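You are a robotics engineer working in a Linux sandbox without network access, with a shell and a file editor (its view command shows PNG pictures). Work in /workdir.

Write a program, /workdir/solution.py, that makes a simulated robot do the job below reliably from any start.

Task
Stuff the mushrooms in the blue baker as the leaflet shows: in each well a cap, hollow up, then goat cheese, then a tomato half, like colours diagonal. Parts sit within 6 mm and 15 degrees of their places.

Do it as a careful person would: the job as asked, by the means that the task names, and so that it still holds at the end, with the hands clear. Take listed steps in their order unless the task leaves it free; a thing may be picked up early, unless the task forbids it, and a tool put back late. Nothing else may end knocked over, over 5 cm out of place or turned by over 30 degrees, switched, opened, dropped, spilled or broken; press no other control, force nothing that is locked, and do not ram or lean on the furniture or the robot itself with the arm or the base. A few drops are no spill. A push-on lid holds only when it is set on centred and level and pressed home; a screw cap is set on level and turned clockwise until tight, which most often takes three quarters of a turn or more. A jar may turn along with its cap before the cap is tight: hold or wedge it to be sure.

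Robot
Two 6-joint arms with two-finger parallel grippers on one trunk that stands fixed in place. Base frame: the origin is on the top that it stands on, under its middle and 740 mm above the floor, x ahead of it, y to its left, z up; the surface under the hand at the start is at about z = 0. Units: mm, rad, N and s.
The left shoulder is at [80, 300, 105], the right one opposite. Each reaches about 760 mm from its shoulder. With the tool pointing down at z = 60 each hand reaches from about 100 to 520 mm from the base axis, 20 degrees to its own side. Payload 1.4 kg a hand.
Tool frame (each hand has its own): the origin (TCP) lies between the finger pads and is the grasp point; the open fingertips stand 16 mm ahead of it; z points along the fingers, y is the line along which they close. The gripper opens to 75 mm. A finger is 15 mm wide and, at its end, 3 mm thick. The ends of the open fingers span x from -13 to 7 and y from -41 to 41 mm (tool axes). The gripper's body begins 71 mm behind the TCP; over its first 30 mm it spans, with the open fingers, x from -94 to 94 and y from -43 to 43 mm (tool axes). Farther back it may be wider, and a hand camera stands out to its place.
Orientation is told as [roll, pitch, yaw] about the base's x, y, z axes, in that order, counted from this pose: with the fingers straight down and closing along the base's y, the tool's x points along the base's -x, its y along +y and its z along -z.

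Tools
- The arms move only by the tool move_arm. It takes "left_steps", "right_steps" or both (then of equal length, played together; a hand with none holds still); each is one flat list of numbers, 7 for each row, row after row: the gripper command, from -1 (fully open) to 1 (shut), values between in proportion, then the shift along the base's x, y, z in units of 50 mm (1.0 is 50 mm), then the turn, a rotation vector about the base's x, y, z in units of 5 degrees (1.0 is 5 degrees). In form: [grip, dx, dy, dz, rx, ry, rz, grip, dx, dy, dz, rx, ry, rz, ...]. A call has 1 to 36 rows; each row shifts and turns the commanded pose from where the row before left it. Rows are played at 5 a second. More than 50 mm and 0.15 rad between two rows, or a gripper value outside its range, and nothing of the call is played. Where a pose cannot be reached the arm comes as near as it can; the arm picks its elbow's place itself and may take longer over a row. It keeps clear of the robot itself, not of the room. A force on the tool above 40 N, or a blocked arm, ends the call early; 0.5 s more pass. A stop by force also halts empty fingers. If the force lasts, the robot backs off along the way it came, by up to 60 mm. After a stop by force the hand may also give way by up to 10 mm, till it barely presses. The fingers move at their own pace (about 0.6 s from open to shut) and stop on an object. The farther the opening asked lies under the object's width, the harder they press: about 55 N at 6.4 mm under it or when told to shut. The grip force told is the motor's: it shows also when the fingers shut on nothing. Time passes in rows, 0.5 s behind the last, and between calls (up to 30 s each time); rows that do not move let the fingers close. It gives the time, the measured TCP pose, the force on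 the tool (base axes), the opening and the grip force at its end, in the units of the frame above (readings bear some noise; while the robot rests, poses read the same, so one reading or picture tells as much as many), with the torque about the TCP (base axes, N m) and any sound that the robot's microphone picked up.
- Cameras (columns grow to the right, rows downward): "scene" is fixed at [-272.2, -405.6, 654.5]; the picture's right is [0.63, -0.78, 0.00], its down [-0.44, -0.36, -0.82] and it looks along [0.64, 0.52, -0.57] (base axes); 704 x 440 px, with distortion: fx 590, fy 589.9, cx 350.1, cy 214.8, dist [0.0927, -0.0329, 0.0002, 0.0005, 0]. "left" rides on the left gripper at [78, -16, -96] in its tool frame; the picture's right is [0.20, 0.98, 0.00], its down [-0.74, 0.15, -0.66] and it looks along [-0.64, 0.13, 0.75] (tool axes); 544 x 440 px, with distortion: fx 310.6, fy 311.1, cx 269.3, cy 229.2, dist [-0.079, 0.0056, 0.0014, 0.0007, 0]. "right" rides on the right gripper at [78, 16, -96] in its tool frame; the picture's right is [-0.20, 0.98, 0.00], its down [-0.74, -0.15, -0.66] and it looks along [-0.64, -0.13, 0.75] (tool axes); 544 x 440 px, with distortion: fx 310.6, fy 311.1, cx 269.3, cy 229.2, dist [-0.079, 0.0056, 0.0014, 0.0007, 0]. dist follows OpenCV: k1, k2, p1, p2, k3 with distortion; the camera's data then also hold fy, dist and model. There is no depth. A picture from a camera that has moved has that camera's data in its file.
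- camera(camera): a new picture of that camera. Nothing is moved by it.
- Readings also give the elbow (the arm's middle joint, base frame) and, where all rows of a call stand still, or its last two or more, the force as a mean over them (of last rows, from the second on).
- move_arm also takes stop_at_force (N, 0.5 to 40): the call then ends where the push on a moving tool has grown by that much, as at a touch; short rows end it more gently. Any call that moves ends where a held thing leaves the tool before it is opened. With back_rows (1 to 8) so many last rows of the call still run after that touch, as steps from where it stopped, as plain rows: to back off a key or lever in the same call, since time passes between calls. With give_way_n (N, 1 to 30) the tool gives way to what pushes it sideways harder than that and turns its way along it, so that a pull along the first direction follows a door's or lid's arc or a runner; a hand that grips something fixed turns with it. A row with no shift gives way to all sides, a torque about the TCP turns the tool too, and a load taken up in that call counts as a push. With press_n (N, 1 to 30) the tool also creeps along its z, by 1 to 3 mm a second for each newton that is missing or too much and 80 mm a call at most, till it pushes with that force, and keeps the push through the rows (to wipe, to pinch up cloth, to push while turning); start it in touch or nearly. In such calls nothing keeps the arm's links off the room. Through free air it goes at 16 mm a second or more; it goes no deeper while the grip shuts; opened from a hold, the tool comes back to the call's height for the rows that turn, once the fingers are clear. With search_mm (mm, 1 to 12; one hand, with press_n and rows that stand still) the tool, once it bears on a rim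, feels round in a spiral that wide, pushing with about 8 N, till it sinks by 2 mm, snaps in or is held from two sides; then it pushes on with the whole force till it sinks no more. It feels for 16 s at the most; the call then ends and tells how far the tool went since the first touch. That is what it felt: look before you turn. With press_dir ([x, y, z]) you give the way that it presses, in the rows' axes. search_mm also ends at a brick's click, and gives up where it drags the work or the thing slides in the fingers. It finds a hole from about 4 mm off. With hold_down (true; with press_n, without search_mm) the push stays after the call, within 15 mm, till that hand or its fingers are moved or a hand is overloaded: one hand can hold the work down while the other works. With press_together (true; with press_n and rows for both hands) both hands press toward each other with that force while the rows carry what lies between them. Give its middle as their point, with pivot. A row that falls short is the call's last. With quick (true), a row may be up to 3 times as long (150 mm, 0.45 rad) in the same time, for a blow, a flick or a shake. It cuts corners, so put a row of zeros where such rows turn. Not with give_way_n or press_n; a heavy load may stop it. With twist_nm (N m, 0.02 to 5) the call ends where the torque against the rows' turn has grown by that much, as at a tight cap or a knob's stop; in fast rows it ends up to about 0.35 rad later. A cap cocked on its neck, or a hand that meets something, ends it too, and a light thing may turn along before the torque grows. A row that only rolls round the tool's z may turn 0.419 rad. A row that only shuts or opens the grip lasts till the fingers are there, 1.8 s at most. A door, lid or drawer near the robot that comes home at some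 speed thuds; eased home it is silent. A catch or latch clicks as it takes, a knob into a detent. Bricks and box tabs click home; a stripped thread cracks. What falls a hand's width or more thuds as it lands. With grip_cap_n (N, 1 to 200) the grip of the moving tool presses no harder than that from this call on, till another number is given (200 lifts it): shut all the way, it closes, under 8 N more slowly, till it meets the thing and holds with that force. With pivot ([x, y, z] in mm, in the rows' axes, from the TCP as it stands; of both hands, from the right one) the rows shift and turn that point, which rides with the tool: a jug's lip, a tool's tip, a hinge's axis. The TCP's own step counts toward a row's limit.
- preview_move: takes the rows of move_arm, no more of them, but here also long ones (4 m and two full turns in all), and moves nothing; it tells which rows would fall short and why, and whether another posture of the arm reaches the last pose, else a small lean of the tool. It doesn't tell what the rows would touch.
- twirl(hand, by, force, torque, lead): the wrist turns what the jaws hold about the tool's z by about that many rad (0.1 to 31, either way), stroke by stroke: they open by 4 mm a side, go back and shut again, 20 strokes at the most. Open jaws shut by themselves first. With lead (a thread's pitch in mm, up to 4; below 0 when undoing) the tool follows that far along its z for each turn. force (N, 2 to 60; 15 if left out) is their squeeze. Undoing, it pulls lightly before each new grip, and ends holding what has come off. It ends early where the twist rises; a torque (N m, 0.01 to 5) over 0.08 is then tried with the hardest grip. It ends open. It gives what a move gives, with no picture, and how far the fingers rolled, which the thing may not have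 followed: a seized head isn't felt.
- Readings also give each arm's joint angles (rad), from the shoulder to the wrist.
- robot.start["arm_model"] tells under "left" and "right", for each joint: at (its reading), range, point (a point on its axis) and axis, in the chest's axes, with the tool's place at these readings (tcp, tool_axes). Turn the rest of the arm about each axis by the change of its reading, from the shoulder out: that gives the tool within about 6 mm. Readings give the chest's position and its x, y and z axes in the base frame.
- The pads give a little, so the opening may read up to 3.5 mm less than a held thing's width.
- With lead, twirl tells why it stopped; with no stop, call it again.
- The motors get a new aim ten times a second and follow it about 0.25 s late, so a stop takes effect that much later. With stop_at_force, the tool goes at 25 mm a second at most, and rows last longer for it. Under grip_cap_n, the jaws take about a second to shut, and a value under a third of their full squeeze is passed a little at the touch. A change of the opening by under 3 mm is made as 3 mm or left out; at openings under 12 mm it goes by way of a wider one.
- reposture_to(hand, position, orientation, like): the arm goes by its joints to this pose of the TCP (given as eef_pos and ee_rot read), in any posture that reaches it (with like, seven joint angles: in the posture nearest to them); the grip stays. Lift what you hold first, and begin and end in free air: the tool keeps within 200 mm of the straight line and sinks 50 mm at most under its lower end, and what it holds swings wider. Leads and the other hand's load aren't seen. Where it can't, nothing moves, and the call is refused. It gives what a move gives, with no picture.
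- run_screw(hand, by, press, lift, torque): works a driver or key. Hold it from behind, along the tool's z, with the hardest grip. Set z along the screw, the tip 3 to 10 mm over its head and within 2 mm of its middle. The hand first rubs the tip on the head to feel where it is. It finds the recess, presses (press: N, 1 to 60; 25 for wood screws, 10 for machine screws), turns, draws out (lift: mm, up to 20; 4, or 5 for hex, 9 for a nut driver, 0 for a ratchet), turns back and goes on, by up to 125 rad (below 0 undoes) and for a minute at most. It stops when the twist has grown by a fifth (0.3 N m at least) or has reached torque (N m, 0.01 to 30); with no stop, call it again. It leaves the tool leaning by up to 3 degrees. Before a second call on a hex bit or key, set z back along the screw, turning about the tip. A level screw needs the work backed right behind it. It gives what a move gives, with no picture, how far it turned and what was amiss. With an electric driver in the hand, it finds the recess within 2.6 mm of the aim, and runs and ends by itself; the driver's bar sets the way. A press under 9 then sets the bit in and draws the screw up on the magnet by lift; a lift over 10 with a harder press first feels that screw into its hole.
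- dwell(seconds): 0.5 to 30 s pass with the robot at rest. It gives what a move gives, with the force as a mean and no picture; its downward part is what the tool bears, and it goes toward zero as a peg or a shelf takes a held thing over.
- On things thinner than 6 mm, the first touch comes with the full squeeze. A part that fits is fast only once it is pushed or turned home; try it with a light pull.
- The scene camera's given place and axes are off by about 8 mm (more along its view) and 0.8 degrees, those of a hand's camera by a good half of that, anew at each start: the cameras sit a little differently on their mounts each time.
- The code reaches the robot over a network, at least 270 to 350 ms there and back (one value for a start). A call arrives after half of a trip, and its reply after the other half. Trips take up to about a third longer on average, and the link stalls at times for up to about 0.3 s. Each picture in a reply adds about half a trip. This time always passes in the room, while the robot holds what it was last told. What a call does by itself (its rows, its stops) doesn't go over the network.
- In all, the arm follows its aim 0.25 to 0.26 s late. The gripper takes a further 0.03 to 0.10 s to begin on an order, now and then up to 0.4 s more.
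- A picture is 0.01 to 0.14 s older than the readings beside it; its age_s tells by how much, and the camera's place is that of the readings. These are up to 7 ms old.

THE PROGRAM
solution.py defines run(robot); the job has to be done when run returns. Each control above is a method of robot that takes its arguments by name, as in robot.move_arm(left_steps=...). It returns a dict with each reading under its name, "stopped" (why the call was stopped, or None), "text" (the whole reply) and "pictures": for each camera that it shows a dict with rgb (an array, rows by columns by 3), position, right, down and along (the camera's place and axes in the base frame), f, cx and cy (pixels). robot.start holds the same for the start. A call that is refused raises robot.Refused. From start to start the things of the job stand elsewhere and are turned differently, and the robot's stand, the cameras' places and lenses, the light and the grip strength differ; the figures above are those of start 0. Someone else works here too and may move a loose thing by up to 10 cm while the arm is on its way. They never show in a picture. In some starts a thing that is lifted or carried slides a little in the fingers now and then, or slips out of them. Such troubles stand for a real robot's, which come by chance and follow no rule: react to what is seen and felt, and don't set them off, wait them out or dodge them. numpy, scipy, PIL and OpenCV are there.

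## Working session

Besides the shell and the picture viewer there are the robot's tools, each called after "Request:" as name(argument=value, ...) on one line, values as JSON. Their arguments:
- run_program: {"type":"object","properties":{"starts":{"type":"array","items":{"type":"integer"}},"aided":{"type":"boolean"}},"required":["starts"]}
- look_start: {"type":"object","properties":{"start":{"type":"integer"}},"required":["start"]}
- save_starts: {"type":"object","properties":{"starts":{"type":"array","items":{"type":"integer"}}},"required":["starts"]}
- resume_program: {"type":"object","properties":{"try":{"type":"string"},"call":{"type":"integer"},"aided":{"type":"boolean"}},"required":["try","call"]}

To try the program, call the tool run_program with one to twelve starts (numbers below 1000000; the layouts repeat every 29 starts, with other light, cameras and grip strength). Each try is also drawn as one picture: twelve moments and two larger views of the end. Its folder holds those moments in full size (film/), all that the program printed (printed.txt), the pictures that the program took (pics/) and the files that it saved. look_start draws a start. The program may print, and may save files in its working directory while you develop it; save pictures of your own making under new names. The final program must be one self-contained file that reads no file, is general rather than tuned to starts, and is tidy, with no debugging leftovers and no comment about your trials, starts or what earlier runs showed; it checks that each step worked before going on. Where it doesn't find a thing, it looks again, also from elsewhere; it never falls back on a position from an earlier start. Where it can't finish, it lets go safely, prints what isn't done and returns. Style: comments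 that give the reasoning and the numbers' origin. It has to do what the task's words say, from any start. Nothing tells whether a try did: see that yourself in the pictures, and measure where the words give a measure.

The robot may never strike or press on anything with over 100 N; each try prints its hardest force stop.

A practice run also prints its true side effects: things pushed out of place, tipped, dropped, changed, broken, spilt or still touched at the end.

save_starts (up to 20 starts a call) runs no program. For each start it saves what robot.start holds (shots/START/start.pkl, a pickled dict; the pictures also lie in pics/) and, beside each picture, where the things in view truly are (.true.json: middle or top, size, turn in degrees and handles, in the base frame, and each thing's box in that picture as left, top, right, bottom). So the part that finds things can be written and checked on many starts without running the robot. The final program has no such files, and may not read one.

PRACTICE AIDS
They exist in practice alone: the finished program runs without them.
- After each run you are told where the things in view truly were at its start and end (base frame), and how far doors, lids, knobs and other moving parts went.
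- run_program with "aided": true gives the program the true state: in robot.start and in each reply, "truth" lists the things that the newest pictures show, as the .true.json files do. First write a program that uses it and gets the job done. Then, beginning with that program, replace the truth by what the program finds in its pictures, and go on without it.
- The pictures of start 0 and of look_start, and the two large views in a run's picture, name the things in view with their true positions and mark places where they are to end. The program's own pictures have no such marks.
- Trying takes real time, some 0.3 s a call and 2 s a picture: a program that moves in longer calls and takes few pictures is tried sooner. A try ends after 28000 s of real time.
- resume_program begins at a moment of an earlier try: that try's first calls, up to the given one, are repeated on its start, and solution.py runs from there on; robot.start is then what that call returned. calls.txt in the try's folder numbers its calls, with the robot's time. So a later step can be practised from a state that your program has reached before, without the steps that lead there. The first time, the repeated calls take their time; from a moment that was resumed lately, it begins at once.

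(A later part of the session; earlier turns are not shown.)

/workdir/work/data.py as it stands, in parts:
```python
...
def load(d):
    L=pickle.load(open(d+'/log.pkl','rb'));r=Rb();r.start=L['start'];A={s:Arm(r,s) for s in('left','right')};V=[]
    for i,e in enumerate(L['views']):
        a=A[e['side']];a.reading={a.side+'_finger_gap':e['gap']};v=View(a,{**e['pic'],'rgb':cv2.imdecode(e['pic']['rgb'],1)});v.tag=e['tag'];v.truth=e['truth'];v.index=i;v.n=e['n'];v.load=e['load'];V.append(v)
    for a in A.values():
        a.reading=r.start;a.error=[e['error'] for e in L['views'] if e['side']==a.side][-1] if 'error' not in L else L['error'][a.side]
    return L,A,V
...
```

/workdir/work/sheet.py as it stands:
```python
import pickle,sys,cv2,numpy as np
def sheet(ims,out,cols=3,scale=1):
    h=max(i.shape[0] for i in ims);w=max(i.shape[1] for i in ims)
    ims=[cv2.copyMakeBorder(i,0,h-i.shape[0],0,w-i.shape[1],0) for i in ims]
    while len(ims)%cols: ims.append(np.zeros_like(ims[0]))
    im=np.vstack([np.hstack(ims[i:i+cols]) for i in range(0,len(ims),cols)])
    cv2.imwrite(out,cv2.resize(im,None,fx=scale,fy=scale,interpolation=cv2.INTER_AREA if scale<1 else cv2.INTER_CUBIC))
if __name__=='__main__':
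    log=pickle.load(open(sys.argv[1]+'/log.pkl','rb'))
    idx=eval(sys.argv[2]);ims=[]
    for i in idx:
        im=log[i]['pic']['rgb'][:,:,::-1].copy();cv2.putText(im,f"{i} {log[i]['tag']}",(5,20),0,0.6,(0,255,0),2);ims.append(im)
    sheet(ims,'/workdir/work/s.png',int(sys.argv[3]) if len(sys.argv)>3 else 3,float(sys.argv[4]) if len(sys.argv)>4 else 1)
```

```bash
cd /workdir && cat src/00_head.py src/10_geometry.py src/20_view.py
```

```text
"""Stuff four mushroom caps in the blue baker."""
import cv2
import numpy as np
from numpy.linalg import inv, norm
from scipy.spatial.transform import Rotation


# ---------------------------------------------------------------- geometry
# Poses are 4 x 4 matrices, and most helpers also take whole arrays of them.

def turn(axis, angle):
    """The turn by an angle about the x, y or z axis (0, 1 or 2)."""
    angle = np.asarray(angle, float)
    i, j = (axis + 1) % 3, (axis + 2) % 3
    pose = np.tile(np.eye(4), angle.shape + (1, 1))
    pose[..., i, i] = pose[..., j, j] = np.cos(angle)
    pose[..., j, i], pose[..., i, j] = np.sin(angle), -np.sin(angle)
    return pose


def shift(vector):
    vector = np.asarray(vector, float)
    pose = np.tile(np.eye(4), vector.shape[:-1] + (1, 1))
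    pose[..., :3, 3] = vector
    return pose


def nudge(six):
    """The pose made of a shift and a rotation vector."""
    pose = shift(six[:3])
    pose[:3, :3] = cv2.Rodrigues(np.array(six[3:], float))[0]
    return pose


def carry(pose, points):
    """Points given in a pose's own axes, in the axes round it."""
    return points @ np.swapaxes(pose[..., :3, :3], -1, -2) + pose[..., None, :3, 3]


def unit(vectors):
    return vectors / np.maximum(norm(vectors, axis=-1, keepdims=True), 1e-9)


def circle(count):
    """Unit vectors evenly round the z axis."""
    angle = np.arange(count) * 2 * np.pi / count
    return np.stack([np.cos(angle), np.sin(angle), 0 * angle], -1)


def lean(pose):
    """The angle between a pose's z axis and the plumb line, in degrees."""
    return np.degrees(np.arccos(np.clip(abs(pose[..., 2, 2]), 0, 1)))


def apart(a, b):
    """The distance between two poses as seen from above."""
    return norm(a[..., :2, 3] - b[..., :2, 3], axis=-1)


def to_segment(points, a, b):
    """The distance of points from the line between a and b."""
    along = np.clip(((points - a) * (b - a)).sum(-1) / ((b - a) ** 2).sum(-1), 0, 1)
    return norm(points - a - along[..., None] * (b - a), axis=-1)


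def refine(misfit, x, spread, noise, rounds=4):
    """Least squares that ignores outliers, for unknowns expected within `spread` of zero.

    Misfits well over `noise` lose their say (Cauchy weights). Neighbouring edge
    points share their errors, so each counts as a fifth of a measurement.
    """
    spread = np.asarray(spread, float)
    for _ in range(rounds):
        now = misfit(x)
        slope = np.stack([(misfit(x + 1e-3 * step) - now) / 1e-3 for step in np.diag(spread)])
        weighted = slope * 0.2 / (noise ** 2 + now ** 2)
        x = x - spread * np.linalg.solve(weighted @ slope.T + np.eye(len(x)),
                                         weighted @ now + x / spread)
    return x


# ---------------------------------------------------------------- pictures

# A finger's outline as its hand's camera sees it (tool axes, y from the pad's face):
# down the back edge, across the tip and up the outer front edge, which has a kink.
FINGER_OUTLINE = np.array([[-42.6, 0.6, -31.9], [-4.2, -1.1, 12.3], [7.3, -0.8, 13.8],
                           [8.1, 1.8, 13.9], [8.7, 6.3, -13.7], [7.1, 37.3, -84.6]])
BODY_ROW = 335      # the gripper's body fills the picture from about here down


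def finger_outline(gap, side):
    return (FINGER_OUTLINE + [0, gap / 2, 0]) * [1, side, 1]


def told_pose(picture):
    """Where the robot believes the camera to be."""
    pose = shift(picture["position"])
    axes = np.transpose([picture["right"], picture["down"], picture["along"]])
    pose[:3, :3] = Rotation.from_matrix(axes).as_matrix()
    return pose


class View:
    """A picture of a hand's camera, with the arm's posture when it was taken."""

    def __init__(self, arm, picture):
        self.arm, self.rgb, self.gap = arm, picture["rgb"], arm.gap
        self.focal = np.array([picture["f"], picture["fy"]])
        self.centre = np.array([picture["cx"], picture["cy"]])
        self.dist = np.array(picture["dist"], float)
        # The arm settles a little after its last reading, so the posture is
        # taken from the picture's own data.
        self.joints = arm.inverse(told_pose(picture) @ inv(arm.told_mount))

    @property
    def tool(self):
        return self.arm.true_pose(self.joints)

    @property
    def camera(self):
        return self.tool @ self.arm.mount()

    @property
    def logs(self):
        """Log colours, in which a shadow is a mere offset; the 8 calms the grain in the dark."""
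        return np.log(cv2.GaussianBlur(self.rgb.astype(np.float32), (0, 0), 0.8) + 8)

    def project(self, points, camera=None):
        """Pixels of points; what lies far outside the lens's field stays outside the picture."""
        camera = self.camera if camera is None else camera
        local = (points - camera[:3, 3]) @ camera[:3, :3]
        xy = local[..., :2] / np.maximum(local[..., 2:], 0.4 * norm(local, axis=-1, keepdims=True))
        k1, k2, p1, p2, k3 = self.dist
        r2 = (xy ** 2).sum(-1, keepdims=True)
        bent = xy * (1 + r2 * (k1 + r2 * (k2 + r2 * k3)) + 2 * xy @ [[p2], [p1]]) + r2 * [p2, p1]
        return bent * self.focal + self.centre

    def clear(self, things=()):
        """1 where the picture shows the room, 0 where the hand or these point sets hide it."""
        mask = np.ones(self.rgb.shape[:2], np.uint8)
        for side in (-1, 1):
            pixels = self.project(finger_outline(self.gap, side), self.arm.mount())
            down = [[pixels[-1, 0], len(mask)], [pixels[0, 0], len(mask)]]
            cv2.fillPoly(mask, [np.vstack([pixels, down]).round().astype(np.int32)], 0)
        mask[BODY_ROW:] = 0
        for points in things:
            cv2.fillConvexPoly(mask, cv2.convexHull(self.project(points).astype(np.int32)), 0)
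        return cv2.erode(mask, np.ones((5, 5)))

    def from_above(self, image, xs, ys, z):
        """An image laid out on the level z (rows along x), and where that is in sight."""
        x, y = np.meshgrid(xs, ys, indexing="ij")
        pixels = self.project(np.stack([x, y, np.full(x.shape, z)], -1))
        return sample(image, pixels), sample(self.clear(), pixels) > 0

    def across(self, points, tangents, camera=None):
        """Pixels of edge points, and the picture's directions square to the edge."""
        pixels = self.project(points, camera)
        along = unit(self.project(points + 0.1 * tangents, camera) - pixels)
        return pixels, along[:, ::-1] * [-1, 1]


def sample(image, pixels):
    """An image's values at a 2D array of pixels; zero outside it."""
    return cv2.remap(image, np.ascontiguousarray(pixels, np.float32), None, cv2.INTER_LINEAR)


def scan_lines(pixels, normals, reach):
    """Short lines of pixels across an edge, in half-pixel steps, and these steps."""
    steps = np.arange(-reach - 1, reach + 1.1, 0.5)
    return pixels[:, None] + normals[:, None] * steps[:, None], steps


def peaks(values, steps):
    """For each row: at which step it peaks (by a parabola through the best three), and how high."""
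    best = values[:, 1:-1].argmax(1) + 1
    before, top, after = (values[np.arange(len(best)), best + k] for k in (-1, 0, 1))
    fine = (before - after) / np.minimum(before - 2 * top + after, -1e-9)
    return steps[best] + 0.25 * np.clip(fine, -2, 2), top


def rise(values):
    """The slope along scan lines, per pixel."""
    return cv2.GaussianBlur(np.gradient(values, 0.5, axis=1), (5, 1), 1)


class Edges:
    """Points of a model, each with the place and direction of the edge found for it."""

    def __init__(self, view, points, pixels, normals):
        self.view, self.points, self.pixels, self.normals = view, points, pixels, normals

    def misfit(self, pose, camera):
        seen = self.view.project(carry(pose, self.points), camera)
        return ((seen - self.pixels) * self.normals).sum(1)
```

```bash
cd /workdir && cat src/30_arm.py
```

```text
# ---------------------------------------------------------------- the arms

# The arm's build, from robot.start["arm_model"]. Its joints are: swivel, shoulder,
# elbow, wrist pitch (these three in one upright plane), wrist swing and roll.
SHOULDER_OUT, SHOULDER_UP = 20.0, 105.0
UPPER_ARM, FOREARM, FOREARM_BEND, WRIST_LINK = 264.0, 252.24, 0.2402, 74.0
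WRIST_TO_TCP = np.array([44.0, 0.0, 166.3])
# The swivel is kept from facing backward, and the elbow 0.2 rad short of straight.
JOINTS_LOW = np.array([-2.0, -1.536, 0.44, -1.536, -1.536, -2.059])
JOINTS_HIGH = np.array([2.0, 2.059, 3.054, 1.536, 1.536, 2.059])
TOOL_DOWN = np.diag([-1.0, 1.0, -1.0, 1.0])
FULL_OPENING = 75.0

# What makes the readings wrong, and by about how much: the six joints' zeros, the
# TCP's place at rest, the hand's seat on the wrist and the camera's seat on the hand.
ZEROS, ARM_SHIFT, HAND_SHIFT = slice(0, 6), slice(6, 9), slice(9, 12)
CAMERA_SHIFT, CAMERA_TURN = slice(12, 15), slice(15, 18)
ERROR_SPREAD = np.repeat([0.01, 0.04, 3.0, 2.5, 4.5, 0.008], 3)


class Setback(Exception):
    """A step did not work out; the job looks at the table and tries again."""


class Arm:
    """One arm. Joint angles are as read; poses are true ones, as far as `error` is known."""

    def __init__(self, robot, side):
        self.robot, self.side, self.reading = robot, side, robot.start
        self.sign = 1 if side == "left" else -1
        self.foot = np.array([60.0, 300.0 * self.sign, 0.0])
        self.told_mount = inv(self.read_pose) @ told_pose(robot.start["pictures"][side])
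        self.rest = self.joints
        self.error = np.zeros(len(ERROR_SPREAD))
        self.opening = FULL_OPENING     # as ordered
        self.load = None                # the part in the fingers, with its pose in tool axes

    @property
    def read_pose(self):
        pose = shift(self.reading[self.side + "_eef_pos"])
        pose[:3, :3] = Rotation.from_euler("xyz", self.reading[self.side + "_ee_rot"]).as_matrix()
        return pose @ TOOL_DOWN

    @property
    def gap(self):
        return self.reading[self.side + "_finger_gap"]

    @property
    def joints(self):
        return self.inverse(self.read_pose)

    @property
    def pose(self):
        return self.true_pose(self.joints)

    def links(self, joints):
        """The poses of the shoulder, the elbow, the wrist's pitch and swing joints and the tool."""
        swivel, lift, bend, pitch, swing, roll = np.moveaxis(joints, -1, 0)
        shoulder = shift(self.foot) @ turn(2, swivel) @ shift([SHOULDER_OUT, 0, SHOULDER_UP])
        elbow = shoulder @ turn(1, lift) @ shift([0, 0, UPPER_ARM])
        wrist = elbow @ turn(1, bend - FOREARM_BEND) @ shift([0, 0, FOREARM])
        hand = wrist @ turn(1, pitch + FOREARM_BEND - np.pi) @ shift([0, 0, -WRIST_LINK])
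        tool = hand @ turn(0, swing) @ turn(2, roll) @ TOOL_DOWN @ shift(WRIST_TO_TCP)
        return shoulder, elbow, wrist, hand, tool

    def inverse(self, pose):
        """The joint angles for a pose; beyond the arm's reach the elbow comes out straight."""
        x, y, z = np.moveaxis((pose @ shift(-WRIST_TO_TCP))[..., :3, 3] - self.foot, -1, 0)
        swivel = np.arctan2(y, x)
        m = turn(2, -swivel) @ pose @ TOOL_DOWN
        pitch = np.arctan2(m[..., 0, 2], m[..., 2, 2])
        swing = -np.arcsin(np.clip(m[..., 1, 2], -1, 1))
        roll = np.arctan2(m[..., 1, 0], m[..., 1, 1])
        out = np.hypot(x, y) + WRIST_LINK * np.sin(pitch) - SHOULDER_OUT
        up = z + WRIST_LINK * np.cos(pitch) - SHOULDER_UP
        cosine = (out ** 2 + up ** 2 - UPPER_ARM ** 2 - FOREARM ** 2) / (2 * UPPER_ARM * FOREARM)
        bend = np.arccos(np.clip(cosine, -1, 1))
        lift = np.arctan2(out, up) - np.arctan2(FOREARM * np.sin(bend),
                                                UPPER_ARM + FOREARM * np.cos(bend))
        bend = bend + FOREARM_BEND
        return np.stack([swivel, lift, bend, pitch + np.pi - lift - bend, swing, roll], -1)

    def arm_shift(self, error):
        """The readings are nearly right at rest, whatever the zeros; this shift makes them so."""
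        read, true = self.links(np.array([self.rest, self.rest + error[ZEROS]]))[-1]
        return error[ARM_SHIFT] + (read - true @ shift(error[HAND_SHIFT]))[:3, 3]

    def true_pose(self, joints, error=None):
        error = self.error if error is None else error
        tool = self.links(joints + error[ZEROS])[-1]
        return shift(self.arm_shift(error)) @ tool @ shift(error[HAND_SHIFT])

    def joints_for(self, pose):
        tool = shift(-self.arm_shift(self.error)) @ pose @ shift(-self.error[HAND_SHIFT])
        return self.inverse(tool) - self.error[ZEROS]

    def mount(self, error=None):
        """The camera's true pose in tool axes."""
        error = self.error if error is None else error
        return shift(error[CAMERA_SHIFT]) @ self.told_mount @ nudge([0, 0, 0, *error[CAMERA_TURN]])

    def joint_room(self, joints):
        """How far the nearest joint is from its end, by the reading or in truth."""
        both = np.stack([joints, joints + self.error[ZEROS]])
        return np.minimum(both - JOINTS_LOW, JOINTS_HIGH - both).min((0, -1))

    def rows(self, path):
        """Rows that lead from the measured pose through these joint angles.

        Counting from the measured pose makes each call take out the lag left by the last.
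        """
        poses = np.concatenate([[self.read_pose], self.links(np.array(path))[-1]])
        turns = Rotation.from_matrix((poses[1:] @ inv(poses[:-1]))[:, :3, :3]).as_rotvec()
        grip = np.full(len(turns), 1 - 2 * self.opening / FULL_OPENING)
        return np.c_[grip, np.diff(poses[:, :3, 3], axis=0) / 50, turns / np.radians(5)]

    def play(self, rows, **options):
        for first in range(0, len(rows), 36):
            steps = {self.side + "_steps": rows[first:first + 36].ravel().tolist()}
            self.reading = self.robot.move_arm(**steps, **options)
            if self.reading["stopped"]:
                return False
        return True

    def follow(self, path, stride=40.0, **options):
        """Play a densely sampled path in rows of `stride` mm at most (and 0.13 of 0.15 rad)."""
        path = np.vstack([self.joints, path])
        rows = self.rows(path[1:])
        size = np.maximum(norm(rows[:, 1:4], axis=1) * 50 / stride,
                          norm(rows[:, 4:], axis=1) * np.radians(5) / 0.13)
        done = np.r_[0, np.cumsum(size)]
        marks = np.linspace(0, done[-1], int(done[-1]) + 2)[1:]
        path = np.stack([np.interp(marks, done, angles) for angles in path.T], -1)
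        return self.play(self.rows(path), **options)

    def slide(self, goal, stride=15.0, **options):
        """Go a short way in a straight line."""
        start = self.pose
        twist = Rotation.from_matrix((inv(start) @ goal)[:3, :3]).as_rotvec()
        poses = [shift(t * (goal - start)[:3, 3]) @ start @ nudge([0, 0, 0, *(t * twist)])
                 for t in np.linspace(0, 1, 13)[1:]]
        return self.follow(self.joints_for(np.array(poses)), stride, **options)

    def settle(self, goal, within):
        """Friction leaves the tool a few mm off; a few small steps more take that out."""
        for _ in range(5):
            if norm((goal - self.pose)[:3, 3]) < within:
                break
            self.slide(goal)

    def is_allowed(self, path):
        """Whether the robot's own guard against self-collision lets this path through."""
        steps = {self.side + "_steps": self.rows(path).ravel().tolist()}
        return self.side + " hand would fall short" not in self.robot.preview_move(**steps)

    def set_opening(self, opening, **options):
        self.opening = opening
        self.play(self.rows([self.joints]), **options)

    def look(self):
        return View(self, self.robot.camera(camera=self.side)["pictures"][self.side])
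```

```bash
cd /workdir && cat src/40_baker.py src/50_parts.py
```

```text
# ---------------------------------------------------------------- the baker as a ruler

# The baker's measures, from edges fitted in close pictures. Its origin is under its
# middle, with x along the handles. Its outline is |x|^4.8 + |y|^4.8 = 88^4.8.
BAKER_HALF, BAKER_POWER, BAKER_TOP = 88.0, 4.8, 15.0
HANDLE_END, HANDLE_HALF = 106.0, 30.0
WELLS = 42.0 * np.array([[1, 1, 0], [-1, -1, 0], [1, -1, 0], [-1, 1, 0]])
WELL_RIM, WELL_FLOOR = (31.3, 13.6), (29.0, 7.3)      # radius and height
RIM, FLOOR, TOP, FOOT = range(4)


def on_baker(x, y, grown=0.0):
    """Which points, in the baker's axes, lie over its body or handles."""
    body = abs(x) ** BAKER_POWER + abs(y) ** BAKER_POWER < (BAKER_HALF + grown) ** BAKER_POWER
    return body | (abs(x) < HANDLE_END + grown) & (abs(y) < HANDLE_HALF + grown)


def baker_edge_points():
    """Points on the baker's edges, their outward directions and which edge each is on."""
    edges = [(well + circle(40) * radius + [0, 0, z], circle(40), kind) for well in WELLS
             for kind, (radius, z) in ((RIM, WELL_RIM), (FLOOR, WELL_FLOOR))]
    side = circle(140) / (abs(circle(140)) ** BAKER_POWER).sum(1, keepdims=True) ** (1 / BAKER_POWER)
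    side = side[abs(side[:, 1]) * BAKER_HALF > HANDLE_HALF + 4]
    outward = unit(np.sign(side) * abs(side) ** (BAKER_POWER - 1))
    edges += [(side * BAKER_HALF + [0, 0, z], outward, kind)
              for kind, z in ((TOP, BAKER_TOP), (FOOT, -1.4))]
    return (np.vstack([points for points, _, _ in edges]), np.vstack([out for _, out, _ in edges]),
            np.concatenate([np.full(len(points), kind) for points, _, kind in edges]))


BAKER_EDGES = baker_edge_points()


def spot_baker(view):
    """The baker's rough pose: where its shape holds the most blue against the least round it."""
    step = 4.0
    xs, ys = np.arange(0, 720, step), np.arange(-320, 680, step)
    logs, seen = view.from_above(view.logs, xs, ys, BAKER_TOP)
    # Green over red tells the baker from the slate, which is bluish too. The wood
    # that fills most of the view sets the zero, whatever the light's colour.
    blue = logs[..., 1] - logs[..., 0]
    if not seen.any():
        return None
    blue = (np.clip((blue - np.percentile(blue[seen], 25) - 0.28) / 0.15, -1, 1) * seen)
    x, y = np.meshgrid(*[np.arange(-32, 33) * step] * 2, indexing="ij")
    best = (0.3, None)      # a baker in full sight scores nearly 1
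    for yaw in np.radians(np.arange(-90, 90, 7.5)):
        u, v = x * np.cos(yaw) + y * np.sin(yaw), y * np.cos(yaw) - x * np.sin(yaw)
        shape = 2.0 * on_baker(u, v) - on_baker(u, v, 16)
        score = cv2.filter2D(blue, -1, shape / abs(shape).sum(), borderType=cv2.BORDER_CONSTANT)
        i, j = np.unravel_index(score.argmax(), score.shape)
        if score[i, j] > best[0]:
            best = (score[i, j], shift([xs[i], ys[j], 0]) @ turn(2, yaw))
    return best[1]


def fit_baker(view, guess, spread, reaches, hiding=()):
    """Fit the baker's edges. Gives its pose and the edges, or None where too few agree."""
    points, outward, kind = BAKER_EDGES
    logs, clear, camera = view.logs, view.clear(hiding), view.camera
    bright, blue = logs.mean(2), logs[..., 2] - logs[..., 0]
    x = np.zeros(6)
    for reach in reaches:
        pose = guess @ nudge(x)
        placed, out = carry(pose, points), outward @ pose[:3, :3].T
        pixels, normals = view.across(placed, np.cross([0, 0, 1], out), camera)
        # A wall shows both its edges only from the side that it faces.
        facing = (unit(camera[:3, 3] - placed) * out).sum(1)
        shown = np.choose(kind, [facing < 0.15, facing < -0.15, facing < -0.05, facing > 0.15])
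        lines, steps = scan_lines(pixels, normals, reach)
        shown &= sample(clear, lines).all(1)
        # A well's wall is darker than the top and the floor; outside, the blue ends.
        signal = np.choose(kind[:, None], [sample(bright, lines), -sample(bright, lines),
                                           -sample(blue, lines), -sample(blue, lines)])
        offset, strength = peaks(rise(signal), steps)
        good = shown & (strength > 0.025)
        if good.sum() < 30:
            return None
        edges = Edges(view, points[good], (pixels + normals * offset[:, None])[good], normals[good])
        x = refine(lambda x: edges.misfit(guess @ nudge(x), camera), x, spread, max(0.5, reach / 5))
    agree = (abs(edges.misfit(guess @ nudge(x), camera)) < 1).sum()
    return (guess @ nudge(x), edges) if agree > max(30, 0.55 * shown.sum()) else None


def find_baker(view, hiding=()):
    """Find and fit the baker in a view whose camera may be off by some degrees."""
    guess = spot_baker(view)
    spread = [15, 15, 15, 0.06, 0.06, 0.06]
    return None if guess is None else fit_baker(view, guess, spread, (10, 8, 6, 4, 3, 2), hiding)


def find_fingers(views):
    """The open fingers' edges, which tell where the camera truly sits on the hand.

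    In the mean of several views the room blurs away and the dark fingers stay sharp.
    """
    view, mount = views[0], views[0].arm.told_mount
    mean = np.mean([each.logs.mean(2) for each in views], 0)
    points, tangents = [], []
    for side in (-1, 1):
        corners = finger_outline(view.gap, side)
        for a, b, count in zip(corners, corners[1:], (14, 3, 2, 8, 14)):
            for t in (np.arange(count) + 0.5) / count:
                points.append(a + t * (b - a))
                tangents.append(unit(a - b) * side)
    points, tangents = np.array(points[3:-3]), np.array(tangents[3:-3])
    # Try every shift of the camera up to three times its usual error, then close in.
    normals = view.across(points, tangents, mount)[1]
    shifts = np.stack(np.meshgrid(*[np.arange(-14.0, 15)] * 3), -1).reshape(-1, 3)
    pixels, soft = view.project(points - shifts[:, None], mount), cv2.GaussianBlur(mean, (0, 0), 1.2)
    contrast = sample(soft, pixels + normals) - sample(soft, pixels - normals)
    x = np.zeros(len(ERROR_SPREAD))
    x[CAMERA_SHIFT] = shifts[np.clip(contrast, -0.04, 0.12).sum(1).argmax()]
    for reach in (5, 3, 2):
        pixels, normals = view.across(points, tangents, view.arm.mount(x))
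        lines, steps = scan_lines(pixels, normals, reach)
        offset, strength = peaks(rise(sample(np.exp(mean), lines)), steps)
        good = strength > 2     # grey levels a pixel
        edges = Edges(view, points[good], (pixels + normals * offset[:, None])[good], normals[good])
        x = refine(lambda x: edges.misfit(np.eye(4), view.arm.mount(x)), x, ERROR_SPREAD, 0.4)
    view.arm.error = x
    return edges


def calibrate(fingers, sightings):
    """Find the arms' errors by making all sightings of the baker agree on one level pose.

    Gives that pose and each sighting's typical misfit in pixels.
    """
    arms, size = [edges.view.arm for edges in fingers], len(ERROR_SPREAD)
    first = sightings[0][0]
    start = shift([*first[:2, 3], 0]) @ turn(2, np.arctan2(first[1, 0], first[0, 0]))
    # The baker looks the same turned by half a turn.
    flips = [turn(2, 0 if pose[:2, 0] @ start[:2, 0] > 0 else np.pi) for pose, _ in sightings]

    def baker(x):
        return start @ nudge([x[0], x[1], 0, 0, 0, x[2]])

    def misfits(x):
        error = dict(zip(arms, x[3:].reshape(-1, size)))
        cameras = [edges.view.arm.true_pose(edges.view.joints, error[edges.view.arm])
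                   @ edges.view.arm.mount(error[edges.view.arm]) for _, edges in sightings]
        # A sighting is also off as a whole by the joints' play, so it counts for less.
        return ([edges.misfit(baker(x) @ flip, camera) / 2
                 for (_, edges), flip, camera in zip(sightings, flips, cameras)]
                + [edges.misfit(np.eye(4), arm.mount(error[arm])) for edges, arm in zip(fingers, arms)])

    x = np.concatenate([np.zeros(3)] + [arm.error for arm in arms])
    spread = np.r_[50, 50, 0.2, np.tile(ERROR_SPREAD, len(arms))]
    for noise in (8, 3, 1, 0.5):
        x = refine(lambda x: np.concatenate(misfits(x)), x, spread, noise, rounds=3)
    for arm, error in zip(arms, x[3:].reshape(-1, size)):
        arm.error = error
    return baker(x), np.array([2 * np.median(abs(each)) for each in misfits(x)[:len(sightings)]])


# ---------------------------------------------------------------- the parts

class Shape:
    """A round part. Heights count from the middle of its underside."""

    def __init__(self, profile, grip, pad, seat):
        self.profile = np.array(profile, float)     # radius and height, from the bottom up
        self.radius, self.height = self.profile.max(0)
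        self.grip = grip        # the height at which the pads take it
        self.pad = pad          # the tool's z of the pad point that is put there
        self.seat = seat        # the height at which the next layer rests on it
        self.opening = min(FULL_OPENING, 2 * self.radius + 18)
        self.hull = np.vstack([circle(16) * r + [0, 0, z] for r, z in self.profile])


CAP = Shape([(16, 0), (25, 5), (29.5, 14), (28, 21), (25, 24)], grip=16, pad=12, seat=13)
CHEESE = Shape([(17, 0), (17, 20)], grip=16, pad=12, seat=20)
TOMATO = Shape([(13, 0), (13.3, 5), (12, 12), (8, 18.5), (2, 21)], grip=8, pad=13, seat=21)
SHAPES = {"cap": CAP, "cheese": CHEESE, "red": TOMATO, "yellow": TOMATO}


class Part:
    def __init__(self, kind, pose):
        self.kind, self.shape, self.pose = kind, SHAPES[kind], pose

    @property
    def hull(self):
        return carry(self.pose, self.shape.hull)

    @property
    def middle(self):
        return carry(self.pose, np.array([[0, 0, self.shape.height / 2]]))[0]
```

```bash
cd /workdir && cat src/60_room.py src/70_job.py
```

```text
# ---------------------------------------------------------------- room to move

STEP = 2.5
MAP_X, MAP_Y = np.arange(-200, 800, STEP), np.arange(-650, 750, STEP)
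GRID_X, GRID_Y = np.meshgrid(MAP_X, MAP_Y, indexing="ij")
MARGINS = (2.5, 5.0, 10.0, 15.0, 20.0)
MARGIN_COST = np.array([np.inf, 6.0, 2.5, 1.0, 0.4, 0.0])     # by the number of margins kept
CRUISE = 45.0       # over a cap that lies askew on a board, should one be put in the way
LEAFLET_SLOPE, LEAFLET_TOP = 1.73, 265.0     # it leans back by 30 degrees


def cells(points):
    """The map's cells under points."""
    index = ((points[..., :2] - [MAP_X[0], MAP_Y[0]]) / STEP).round().astype(int)
    return tuple(np.moveaxis(np.clip(index, 0, np.array(GRID_X.shape) - 1), -1, 0))


def disc(radius):
    return cv2.getStructuringElement(cv2.MORPH_ELLIPSE, (2 * round(radius) + 1,) * 2)


def hand_points(opening):
    """Points along the edges of the fingers, the gripper's body and the camera, in tool axes."""
    edges = []
    for side in (-1, 1):
        tip_front, tip_back, kink, front, inner, back, outer = (np.array([
            [8, 2.5, 16], [-4, 2.5, 15], [9, 6.5, -14], [10, 28, -82], [10, 0, -75],
            [-94, 0, -72], [-94, 28, -75]]) + [0, opening / 2, 0]) * [1, side, 1]
        edges += [(tip_front, tip_back), (tip_front, kink), (kink, front), (kink, inner),
                  (tip_back, back), (tip_back, outer), (front, outer), (outer, outer * [1, 0, 1])]
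    points = [np.linspace(a, b, 2 + int(norm(b - a) / 16)) for a, b in edges]
    camera = [[x, y, z] for x in (64, 92) for y in (-28, 0, 28) for z in (-110, -84)]
    return np.vstack(points + [camera, circle(8) * 35 + [-44, 0, -130]])


# The housings of the wrist's swing and pitch motors, in the axes of the swing joint.
WRIST_POINTS = np.vstack([circle(6)[:, ::-1] * 35 + [95, 0, 0], circle(8) * 45 + [0, 0, 60]])
# The camera pole as capsules (ends and radius), as preview_move keeps clear of it.
POLE = [([0, 0, 0], [0, 0, 35], 56), ([0, 0, 35], [0, 0, 75], 45), ([0, 0, 100], [-200, 0, 446], 28)]


class Space:
    """What one arm has to keep clear of: a height map, the pole, itself and the other arm."""

    def __init__(self, arm, other, heights):
        self.arm = arm
        self.maps = [cv2.dilate(heights, disc(margin / STEP)) for margin in MARGINS]
        chain = [other.foot] + [link[:3, 3] for link in other.links(other.joints)]
        self.capsules = ([(np.array(a), np.array(b), radius) for a, b, radius in POLE]
                         + list(zip(chain, chain[1:], (55, 50, 50, 50, 100)))
                         + [(arm.foot, arm.foot + [0, 0, 80], 55)])

    def measure(self, poses, opening, floor, load=None):
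        """For each tool pose: the margins kept to things, mm to the robot and rad to joint ends."""
        joints = self.arm.joints_for(poses)
        slack = self.arm.joint_room(joints)
        kept, to_robot, ok = np.zeros(len(poses), int), np.zeros(len(poses)), slack > 0
        shoulder, elbow, _, wrist, _ = self.arm.links(joints[ok])
        hand = hand_points(opening)
        # The fingertips may come close to what is under them; the rest keeps up to 12 mm.
        headroom = np.clip((15 - hand[:, 2]) / 6, 0, 12)
        if load is not None:
            hand, headroom = np.vstack([hand, load.hull]), np.r_[headroom, np.full(len(load.hull), 6)]
        points = np.concatenate([carry(poses[ok], hand), carry(wrist, WRIST_POINTS)], 1)
        height = points[..., 2] - np.r_[headroom, np.full(len(WRIST_POINTS), 12)]
        under = cells(points)
        kept[ok] = sum((height > level[under]).all(1) for level in self.maps) * (height > floor).all(1)
        upper_arm = (shoulder[:, None, :3, 3], elbow[:, None, :3, 3], 42)
        to_robot[ok] = np.min([to_segment(points, a, b).min(1) - radius
                               for a, b, radius in self.capsules + [upper_arm]], 0)
        return kept, to_robot, slack

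    def cost(self, poses, opening, floor, load=None):
        """How awkward each tool pose is: 0 with room all round, infinite where it won't do."""
        kept, to_robot, slack = self.measure(poses, opening, floor, load)
        cost = MARGIN_COST[kept] + 6 * np.exp(-to_robot / 8) + 4 * np.exp(-np.maximum(slack, 0) / 0.08)
        return np.where((slack > 0.03) & (to_robot > 0), cost, np.inf)

    def route(self, goal):
        """Joint angles along the lowest safe way to a pose, or None.

        A low way is preferred, since a part that slips from low down stays upright.
        """
        arm, t = self.arm, np.linspace(0, 1, 30)[:, None]
        start, end = arm.joints, arm.joints_for(goal)
        drawn_in = [np.r_[q[0], 0.1, 1.75, 1.2, 0, q[5]] for q in (start, end)]
        ways = [([start, end], arch) for arch in (0, 25, 50, 90)]
        ways += [([start, *via, end], 0) for via in (drawn_in[:1], drawn_in[1:], drawn_in)]
        best = (np.inf, None)
        for detour, (stops, arch) in enumerate(ways):
            poses = []
            for a, b in zip(stops, stops[1:]):
                leg = arm.true_pose(a + t * (b - a))
                level = leg[0, 2, 3] + t * (leg[-1, 2, 3] - leg[0, 2, 3])
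                leg[:, 2, 3] = np.maximum(leg[:, 2, 3], (level + arch * np.sqrt(4 * t * (1 - t)))[:, 0])
                poses.append(leg)
            poses = np.concatenate(poses)
            kept, to_robot, slack = self.measure(poses, arm.gap, 0, arm.load)
            # Where it begins or ends in a tight spot, the way only must not be tighter.
            if (slack.min() < min(0.01, slack[0] - 0.01) or kept[2:].min() < min(1, kept[0])
                    or to_robot.min() < min(0, to_robot[0] - 1)):
                continue
            cost = (0.5 * detour + np.minimum(MARGIN_COST[kept], 20).max()
                    + 6 * np.exp(-to_robot.min() / 8) + np.minimum(MARGIN_COST[kept], 20).mean())
            if cost < best[0]:
                path = arm.joints_for(poses)
                if to_robot.min() > 25 or arm.is_allowed(path[2::3]):
                    best = (cost, path)
            if best[0] < 0.5 * (detour + 1):
                break
        return best[1]


class Table:
    """What is known of the table: furniture, the baker, what is in its wells and the loose parts."""

    def __init__(self):
        # Until it has been looked at, the hands keep over everything and stay between
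        # x = 480 and y = 500, where they stood at the start.
        self.furniture = np.float32(np.maximum(np.clip((GRID_X - 480) * LEAFLET_SLOPE, 65, LEAFLET_TOP),
                                               np.where(GRID_Y > 500, 1000, 0)))
        self.baker = None
        self.filled = [0] * len(WELLS)      # layers in each well
        self.loose = []

    def place_of(self, well, layer):
        """The part that the leaflet shows there."""
        kinds = ["cap", "cheese", "red" if WELLS[well, 0] * WELLS[well, 1] > 0 else "yellow"]
        height = WELL_FLOOR[1] + sum(SHAPES[kind].seat for kind in kinds[:layer])
        return Part(kinds[layer], self.baker @ shift(WELLS[well] + [0, 0, height]))

    @property
    def placed(self):
        return [self.place_of(well, layer) for well, layers in enumerate(self.filled)
                for layer in range(layers)]

    def heights(self, without=None):
        """The height of whatever stands on each cell of the map."""
        heights = np.zeros_like(self.furniture)
        if self.baker is not None:
            local = carry(inv(self.baker), np.stack([GRID_X, GRID_Y, 0 * GRID_X], -1))
            heights[on_baker(local[..., 0], local[..., 1])] = BAKER_TOP
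        for part in sorted(self.loose + self.placed, key=lambda part: part.hull[:, 2].max()):
            if part is not without:
                outline = cv2.convexHull(np.stack(cells(part.hull)[::-1], -1).astype(np.int32))
                cv2.fillConvexPoly(heights, outline, part.hull[:, 2].max())
        return np.maximum(heights, self.furniture)


# ---------------------------------------------------------------- the job

def survey_posture(swivel, near, side):
    """A posture with the camera about 380 mm up, looking steeply down to one side of the arm."""
    return np.array([np.radians(swivel), *((-0.3, 2.0, 1.45) if near else (0.2, 1.46, 1.39)),
                     -0.5 * side, 1.15 * side])


# Together these views cover all of the table that the hands reach.
SURVEY = {"left": [survey_posture(*each) for each in (
              (0, False, -1), (5, True, -1), (-10, True, -1), (-35, True, -1),
              (-50, False, 1), (-30, False, 1), (-15, False, 1), (10, True, 1))],
          "right": [survey_posture(*each) for each in (
              (-5, True, -1), (10, False, -1), (50, False, -1), (40, False, 1), (15, False, 1))]}
# Drawn in and turned outward, an arm is out of the other's way.
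PARKED = {"left": np.array([0.3, -0.15, 1.85, 1.35, 0, 0]),
          "right": np.array([-0.3, -0.15, 1.85, 1.35, 0, 0])}
YAWS = turn(2, np.radians(np.arange(0, 360, 15)))
ATTITUDES = np.array([yaw @ turn(1, pitch) @ turn(0, roll) @ TOOL_DOWN for yaw in YAWS
                      for pitch in np.radians([-30, -15, 0, 15, 30]) for roll in np.radians([-25, 0, 25])])


class Job:
    def __init__(self, robot):
        self.arms = [Arm(robot, "left"), Arm(robot, "right")]
        self.table = Table()

    # ---- getting about

    def other(self, arm):
        return self.arms[arm is self.arms[0]]

    def space(self, arm, without=None):
        return Space(arm, self.other(arm), self.table.heights(without))

    def travel(self, arm, goal, stride=45.0):
        path = self.space(arm).route(goal)
        if path is None:
            raise Setback("no free way")
        if not arm.follow(path, stride):
            raise Setback(arm.reading["stopped"])

    def park(self, arm):
        if abs(arm.joints - PARKED[arm.side]).max() > 0.1:
            self.travel(arm, arm.true_pose(PARKED[arm.side]))

    def look_at(self, arm, target, distances, penalty):
        """Take the camera to where it has a point in plain sight, from steeply above if it can.

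        `penalty` rates camera poses and joint angles for the purpose at hand.
        """
        mount, space = arm.mount(), self.space(arm)
        aim = unit(mount[:3, :3] @ [0, -0.33, 1])       # the picture's free part, over the fingertips
        poses = np.concatenate([shift(target) @ ATTITUDES @ shift(-mount[:3, 3] - aim * distance)
                                for distance in distances])
        joints = arm.joints_for(poses)
        slant = np.degrees(np.arccos(-(poses[:, :3, :3] @ aim)[:, 2]))
        cost = (space.cost(poses, arm.gap, CRUISE + 15, arm.load) + (slant / 30) ** 2
                + 0.3 * abs(joints - arm.joints).max(1) + penalty(poses @ mount, joints))
        for best in np.argsort(cost)[:6]:
            path = space.route(poses[best]) if np.isfinite(cost[best]) else None
            if path is not None:
                if not arm.follow(path, 45.0):
                    raise Setback(arm.reading["stopped"])
                return arm.look()
        return None

    # ---- getting to know the table

    def sweep(self, arm):
        """The survey views of one arm."""
        self.park(self.other(arm))
        views = []
        for joints in SURVEY[arm.side]:
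            self.travel(arm, arm.true_pose(joints))
            views.append(arm.look())
        return views

    def sightings(self, arm, views, count):
        """The baker in these views and in `count` more, taken with the wrist held otherwise."""
        found = [each for each in map(find_baker, views) if each is not None]
        if found and self.table.baker is None:
            self.table.baker = max(found, key=lambda each: len(each[1].points))[0]
        if self.table.baker is None:
            return []
        seen = [edges.view.joints for _, edges in found]

        def sameness(_, joints):
            return sum(3 * np.exp(-(((joints - old) / [0.5, 0.5, 0.5, 0.5, 0.5, 1.2]) ** 2).sum(1))
                       for old in seen)

        for _ in range(count):
            view = self.look_at(arm, self.table.baker[:3, 3], (210, 260, 330, 420), sameness)
            if view is not None:
                seen.append(view.joints)
                found += filter(None, [find_baker(view)])
        return found

    def get_bearings(self):
        views, fingers, sightings = [], [], []
        for arm in self.arms:
            own = self.sweep(arm)
            fingers.append(find_fingers(own))
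            sightings += self.sightings(arm, own, 4)
            views += own
        self.table.baker, misfits = calibrate(fingers, sightings)
        return views, misfits
```

```bash
cd /workdir && cat work/build.py work/devlog.py work/g1.py work/data.py work/fake.py; ls runs; ls runs/010_start14
```

```text
import sys,glob
src=''.join(open(f).read() for f in sorted(glob.glob('/workdir/src/*.py')))
open('/workdir/work/lib.py','w').write(src)
if len(sys.argv)>1:
    extra=''.join(open('/workdir/work/'+f+'.py').read() for f in sys.argv[1:] if f!='final')
    open('/workdir/solution.py','w').write(src.rstrip()+'\n'+extra)


# ======== development logging
import pickle as _pk, time as _time, traceback as _tb
np.set_printoptions(suppress=True, linewidth=200, precision=1)
LOG = dict(views=[], calls=[], notes=[]); TAG = ['']
def note(*a): LOG['notes'].append(' '.join(str(v) for v in a))
class _Robot:
    def __init__(s, r): s.r = r; s.start = r.start; s.Refused = r.Refused; s.n = 0; s.truth = r.start.get('truth')
    def __getattr__(s, name):
        def call(**k):
            out = getattr(s.r, name)(**k); s.n += 1
            if out.get('truth'): s.truth = out['truth']
            LOG['calls'].append((s.n, name, k, {a: b for a, b in out.items() if a not in ('pictures', 'truth', 'text', 'chest axes', 'chest position')}))
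            if out.get('stopped'): note('STOPPED', s.n, name, out['stopped'])
            if 'short' in out.get('text', '') and name == 'move_arm': note('SHORT', s.n, out['text'][out['text'].find('short') - 40:][:200])
            return out
        return call
def _look(self):
    r = self.robot.camera(camera=self.side); p = r['pictures'][self.side]; v = View(self, p); v.truth = r.get('truth'); v.index = len(LOG['views'])
    LOG['views'].append(dict(tag=TAG[0], n=self.robot.n, side=self.side, pic={**p, 'rgb': cv2.imencode('.png', p['rgb'])[1]}, truth=v.truth, gap=self.gap, error=self.error.copy(), load=None if self.load is None else (self.load.kind, self.load.pose.copy())))
    return v
Arm.look = _look
def logged(body):
    def run(robot):
        LOG['start'] = {k: v for k, v in robot.start.items() if k != 'pictures'}
        LOG['start']['pictures'] = {k: {**p, 'rgb': None} for k, p in robot.start['pictures'].items()}
        t = _time.process_time()
        try: body(_Robot(robot))
        except Exception: print(_tb.format_exc()[-1200:])
        print('cpu', round(_time.process_time() - t), 'views', len(LOG['views']))
        _pk.dump(LOG, open('log.pkl', 'wb')); open('notes.txt', 'w').write('\n'.join(LOG['notes']))
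    return run
def kind_of(t):
    n = t['name']
    return 'cap' if n == 'mushroom cap' else 'cheese' if 'cheese' in n else n.split()[0] if 'tomato' in n else None
def gather(robot):
    job = Job(robot); TAG[0] = 'survey'
    views, m = job.get_bearings(); LOG['error'] = {a.side: a.error for a in job.arms}; LOG['baker'] = job.table.baker
    print('cal', np.round(m, 2).tolist(), job.table.baker[:2, 3])
    parts = {}
    for v in LOG['views']:
        for t in v['truth']:
            if kind_of(t): parts[kind_of(t), round(t['centre'][0] / 8), round(t['centre'][1] / 8)] = t
            if 'baker' in t['name']: b = t
    G = job.table.baker @ inv(shift([*b['centre'][:2], 0]) @ turn(2, np.arctan2(job.table.baker[1, 0], job.table.baker[0, 0])))
    job.table.loose = [Part(k[0], G @ shift(np.array(t['centre']) - [0, 0, SHAPES[k[0]].height / 2])) for k, t in parts.items()]
    job.table.furniture[job.table.furniture == 65] = 0
    if not DETAIL: return
    for p in sorted(job.table.loose, key=lambda p: p.pose[1, 3]):
        arm = job.arms[int(p.pose[1, 3] < -40)]; job.park(job.other(arm)); s = p.shape
        holds = np.array([y @ shift([0, 0, s.grip]) @ turn(1, a) @ TOOL_DOWN @ shift([-2, 0, -s.pad]) for y in YAWS for a in np.radians([-30, -15, 0, 15, 30])])
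        T = shift([0, 0, 45]) @ p.pose @ holds
        c = job.space(arm).cost(T, 75, 30) + (lean(T) / 20) ** 2 + .3 * abs(arm.joints_for(T) - arm.joints).max(1); T = T[c.argmin()]
        TAG[0] = 'far'
        job.look_at(arm, p.middle, (190, 240), lambda cam, q: 4 * np.exp(-(apart(cam, T @ arm.mount()) / 60) ** 2) + .5 * abs(q - arm.joints_for(T)).max(1))
        if np.isfinite(c.min()):
            try: job.travel(arm, T); TAG[0] = 'hover'; arm.look()
            except Setback as e: print(e, p.middle)
DETAIL = True
run = logged(gather)
import sys,pickle,glob,time;sys.path.insert(0,'/workdir/work')
from lib import *
from sheet import sheet
np.set_printoptions(suppress=True,linewidth=220,precision=1)
def kind_of(t):
    n=t['name'];return 'cap' if n=='mushroom cap' else 'cheese' if 'cheese' in n else n.split()[0] if 'tomato' in n else None
class Rb: pass
def load(d):
    L=pickle.load(open(d+'/log.pkl','rb'));r=Rb();r.start=L['start'];A={s:Arm(r,s) for s in('left','right')};V=[]
    for i,e in enumerate(L['views']):
        a=A[e['side']];a.reading={a.side+'_finger_gap':e['gap']};v=View(a,{**e['pic'],'rgb':cv2.imdecode(e['pic']['rgb'],1)});v.tag=e['tag'];v.truth=e['truth'];v.index=i;v.n=e['n'];v.load=e['load'];V.append(v)
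    for a in A.values():
        a.reading=r.start;a.error=[e['error'] for e in L['views'] if e['side']==a.side][-1] if 'error' not in L else L['error'][a.side]
    return L,A,V
def label(im,t,y=18):
    im=np.ascontiguousarray(im);cv2.putText(im,t,(4,y),0,.5,(0,0,0),3);cv2.putText(im,t,(4,y),0,.5,(0,255,0),1);return im
def gauge(L):
    b=[t for t in L['start']['truth'] if 'baker' in t['name']][0];B=L['baker']
    return B@inv(shift([*b['centre'][:2],0])@turn(2,np.radians(b['yaw']+90)*.5+.5*np.arctan2(B[1,0],B[0,0])))
def truths(v,G):
    return [(kind_of(t),carry(G,np.array([t['centre']],float))[0],t) for t in v.truth if kind_of(t)]
def crop(v,p,mm,size=200,gamma=True):
    uv=v.project(p[None])[0];h=mm*310/((p-v.camera[:3,3])@v.camera[:3,2]);k=size/(2*h)
    M=np.array([[k,0,size/2-k*uv[0]],[0,k,size/2-k*uv[1]]]);im=cv2.warpAffine(v.rgb,M,(size,size),flags=cv2.INTER_CUBIC)[:,:,::-1]
    if gamma: im=np.clip(im*(190/max(np.percentile(im[size//4:-size//4,size//4:-size//4],90),30)),0,255).astype(np.uint8)
    return np.ascontiguousarray(im),M
def target(v,G):
    T=truths(v,G);return min(T,key=lambda t:norm(t[1][:2]-v.tool[:2,3]) if v.tag=='hover' else norm(v.project(t[1][None])[0]-[269,126])) if T else None
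if __name__=='__main__':
    L,A,V=load(sys.argv[1]);sheet([label(V[i].rgb[:,:,::-1],f'{i} {V[i].tag}') for i in eval(sys.argv[2])],'/workdir/work/s.png',int(sys.argv[3]),float(sys.argv[4]))
"""kinematic dry run on a logged or saved start"""
import sys,pickle,json,time;sys.path.insert(0,'/workdir/work')
import numpy as np
from scipy.spatial.transform import Rotation as Rot
class F:
    class Refused(Exception): pass
    def __init__(s,i):
        s.start=pickle.load(open(f'/workdir/shots/{i}/start.pkl','rb'));s.start['truth']=json.load(open(f'/workdir/shots/{i}/pics/000_scene.true.json'))['things'];s.r=dict(s.start);s.rows=0
    def move_arm(s,**k):
        r=dict(s.r)
        for side in('left','right'):
            if side+'_steps' in k:
                p=np.array(r[side+'_eef_pos']);R=Rot.from_euler('xyz',r[side+'_ee_rot'])
                for row in np.reshape(k[side+'_steps'],(-1,7)):
                    assert np.linalg.norm(row[1:4])<=1 and np.linalg.norm(row[4:])*np.radians(5)<.15 and abs(row[0])<=1,row
                    p=p+row[1:4]*50;R=Rot.from_rotvec(row[4:]*np.radians(5))*R;s.rows+=1
                r[side+'_eef_pos']=p;r[side+'_ee_rot']=R.as_euler('xyz');r[side+'_finger_gap']=37.5*(1-row[0])
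        s.r=r;return r
    def preview_move(s,**k): return {'text':''}
    def camera(s,camera): return s.start
002_start1
004_start0
005_start0
006_start1
006_start19
006_start2
007_start0
008_start1
009_start0
009_start14
010_start14
010_start33
010_start38
010_start41
010_start44
010_start46
010_start50
010_start53
calls.txt
film
film.png
log.pkl
notes.txt
pics
printed.txt
solution.py
```

```bash
cd /workdir && python3 work/data.py runs/010_start14 "range(12)" 4 0.7 && python3 -c "
import sys;sys.path.insert(0,'work')
from data import *
L,A,V=load('runs/010_start14')
print([(v.index,v.tag,v.arm.side[0]) for v in V])
for t in L['start']['truth'][:8]: print(t)
"
```

```text
[(0, 'survey', 'l'), (1, 'survey', 'l'), (2, 'survey', 'l'), (3, 'survey', 'l'), (4, 'survey', 'l'), (5, 'survey', 'l'), (6, 'survey', 'l'), (7, 'survey', 'l'), (8, 'survey', 'l'), (9, 'survey', 'l'), (10, 'survey', 'l'), (11, 'survey', 'l'), (12, 'survey', 'r'), (13, 'survey', 'r'), (14, 'survey', 'r'), (15, 'survey', 'r'), (16, 'survey', 'r'), (17, 'survey', 'r'), (18, 'survey', 'r'), (19, 'survey', 'r'), (20, 'survey', 'r'), (21, 'far', 'r'), (22, 'hover', 'r'), (23, 'far', 'r'), (24, 'hover', 'r'), (25, 'far', 'l'), (26, 'hover', 'l'), (27, 'far', 'l'), (28, 'hover', 'l'), (29, 'far', 'l'), (30, 'hover', 'l'), (31, 'far', 'l'), (32, 'hover', 'l'), (33, 'far', 'l'), (34, 'hover', 'l'), (35, 'far', 'l'), (36, 'hover', 'l'), (37, 'far', 'l'), (38, 'hover', 'l'), (39, 'far', 'l')]
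{'name': 'blue mushroom baker', 'centre': [278.0, 218.0, 8.0], 'size': [176.0, 212.0, 15.0], 'yaw': -88.0, 'tilt': 0, 'foot_top_z': [0.0, 15.0]}
{'name': 'mushroom cap', 'centre': [303.0, 584.0, 18.0], 'size': [59.0, 59.0, 24.0], 'yaw': -10.0, 'tilt': 29, 'foot_top_z': [-12.0, 47.0]}
{'name': 'goat cheese round', 'centre': [468.0, 103.0, 17.0], 'size': [34.0, 34.0, 20.0], 'yaw': -159.0, 'tilt': 0, 'foot_top_z': [7.0, 27.0]}
{'name': 'red tomato half', 'centre': [364.0, 60.0, 18.0], 'size': [27.0, 26.0, 21.0], 'yaw': -144.0, 'tilt': 0, 'foot_top_z': [7.0, 28.0]}
{'name': 'mushroom cap', 'centre': [443.0, 578.0, 18.0], 'size': [59.0, 59.0, 24.0], 'yaw': 9.0, 'tilt': 29, 'foot_top_z': [-8.0, 44.0]}
{'name': 'goat cheese round', 'centre': [283.0, -34.0, 17.0], 'size': [34.0, 34.0, 20.0], 'yaw': -166.0, 'tilt': 0, 'foot_top_z': [7.0, 27.0]}
{'name': 'yellow tomato half', 'centre': [298.0, 65.0, 18.0], 'size': [27.0, 26.0, 21.0], 'yaw': -63.0, 'tilt': 0, 'foot_top_z': [7.0, 28.0]}
{'name': 'goat cheese round', 'centre': [430.0, 304.0, 10.0], 'size': [34.0, 34.0, 20.0], 'yaw': -92.0, 'tilt': 0, 'foot_top_z': [0.0, 20.0]}
```

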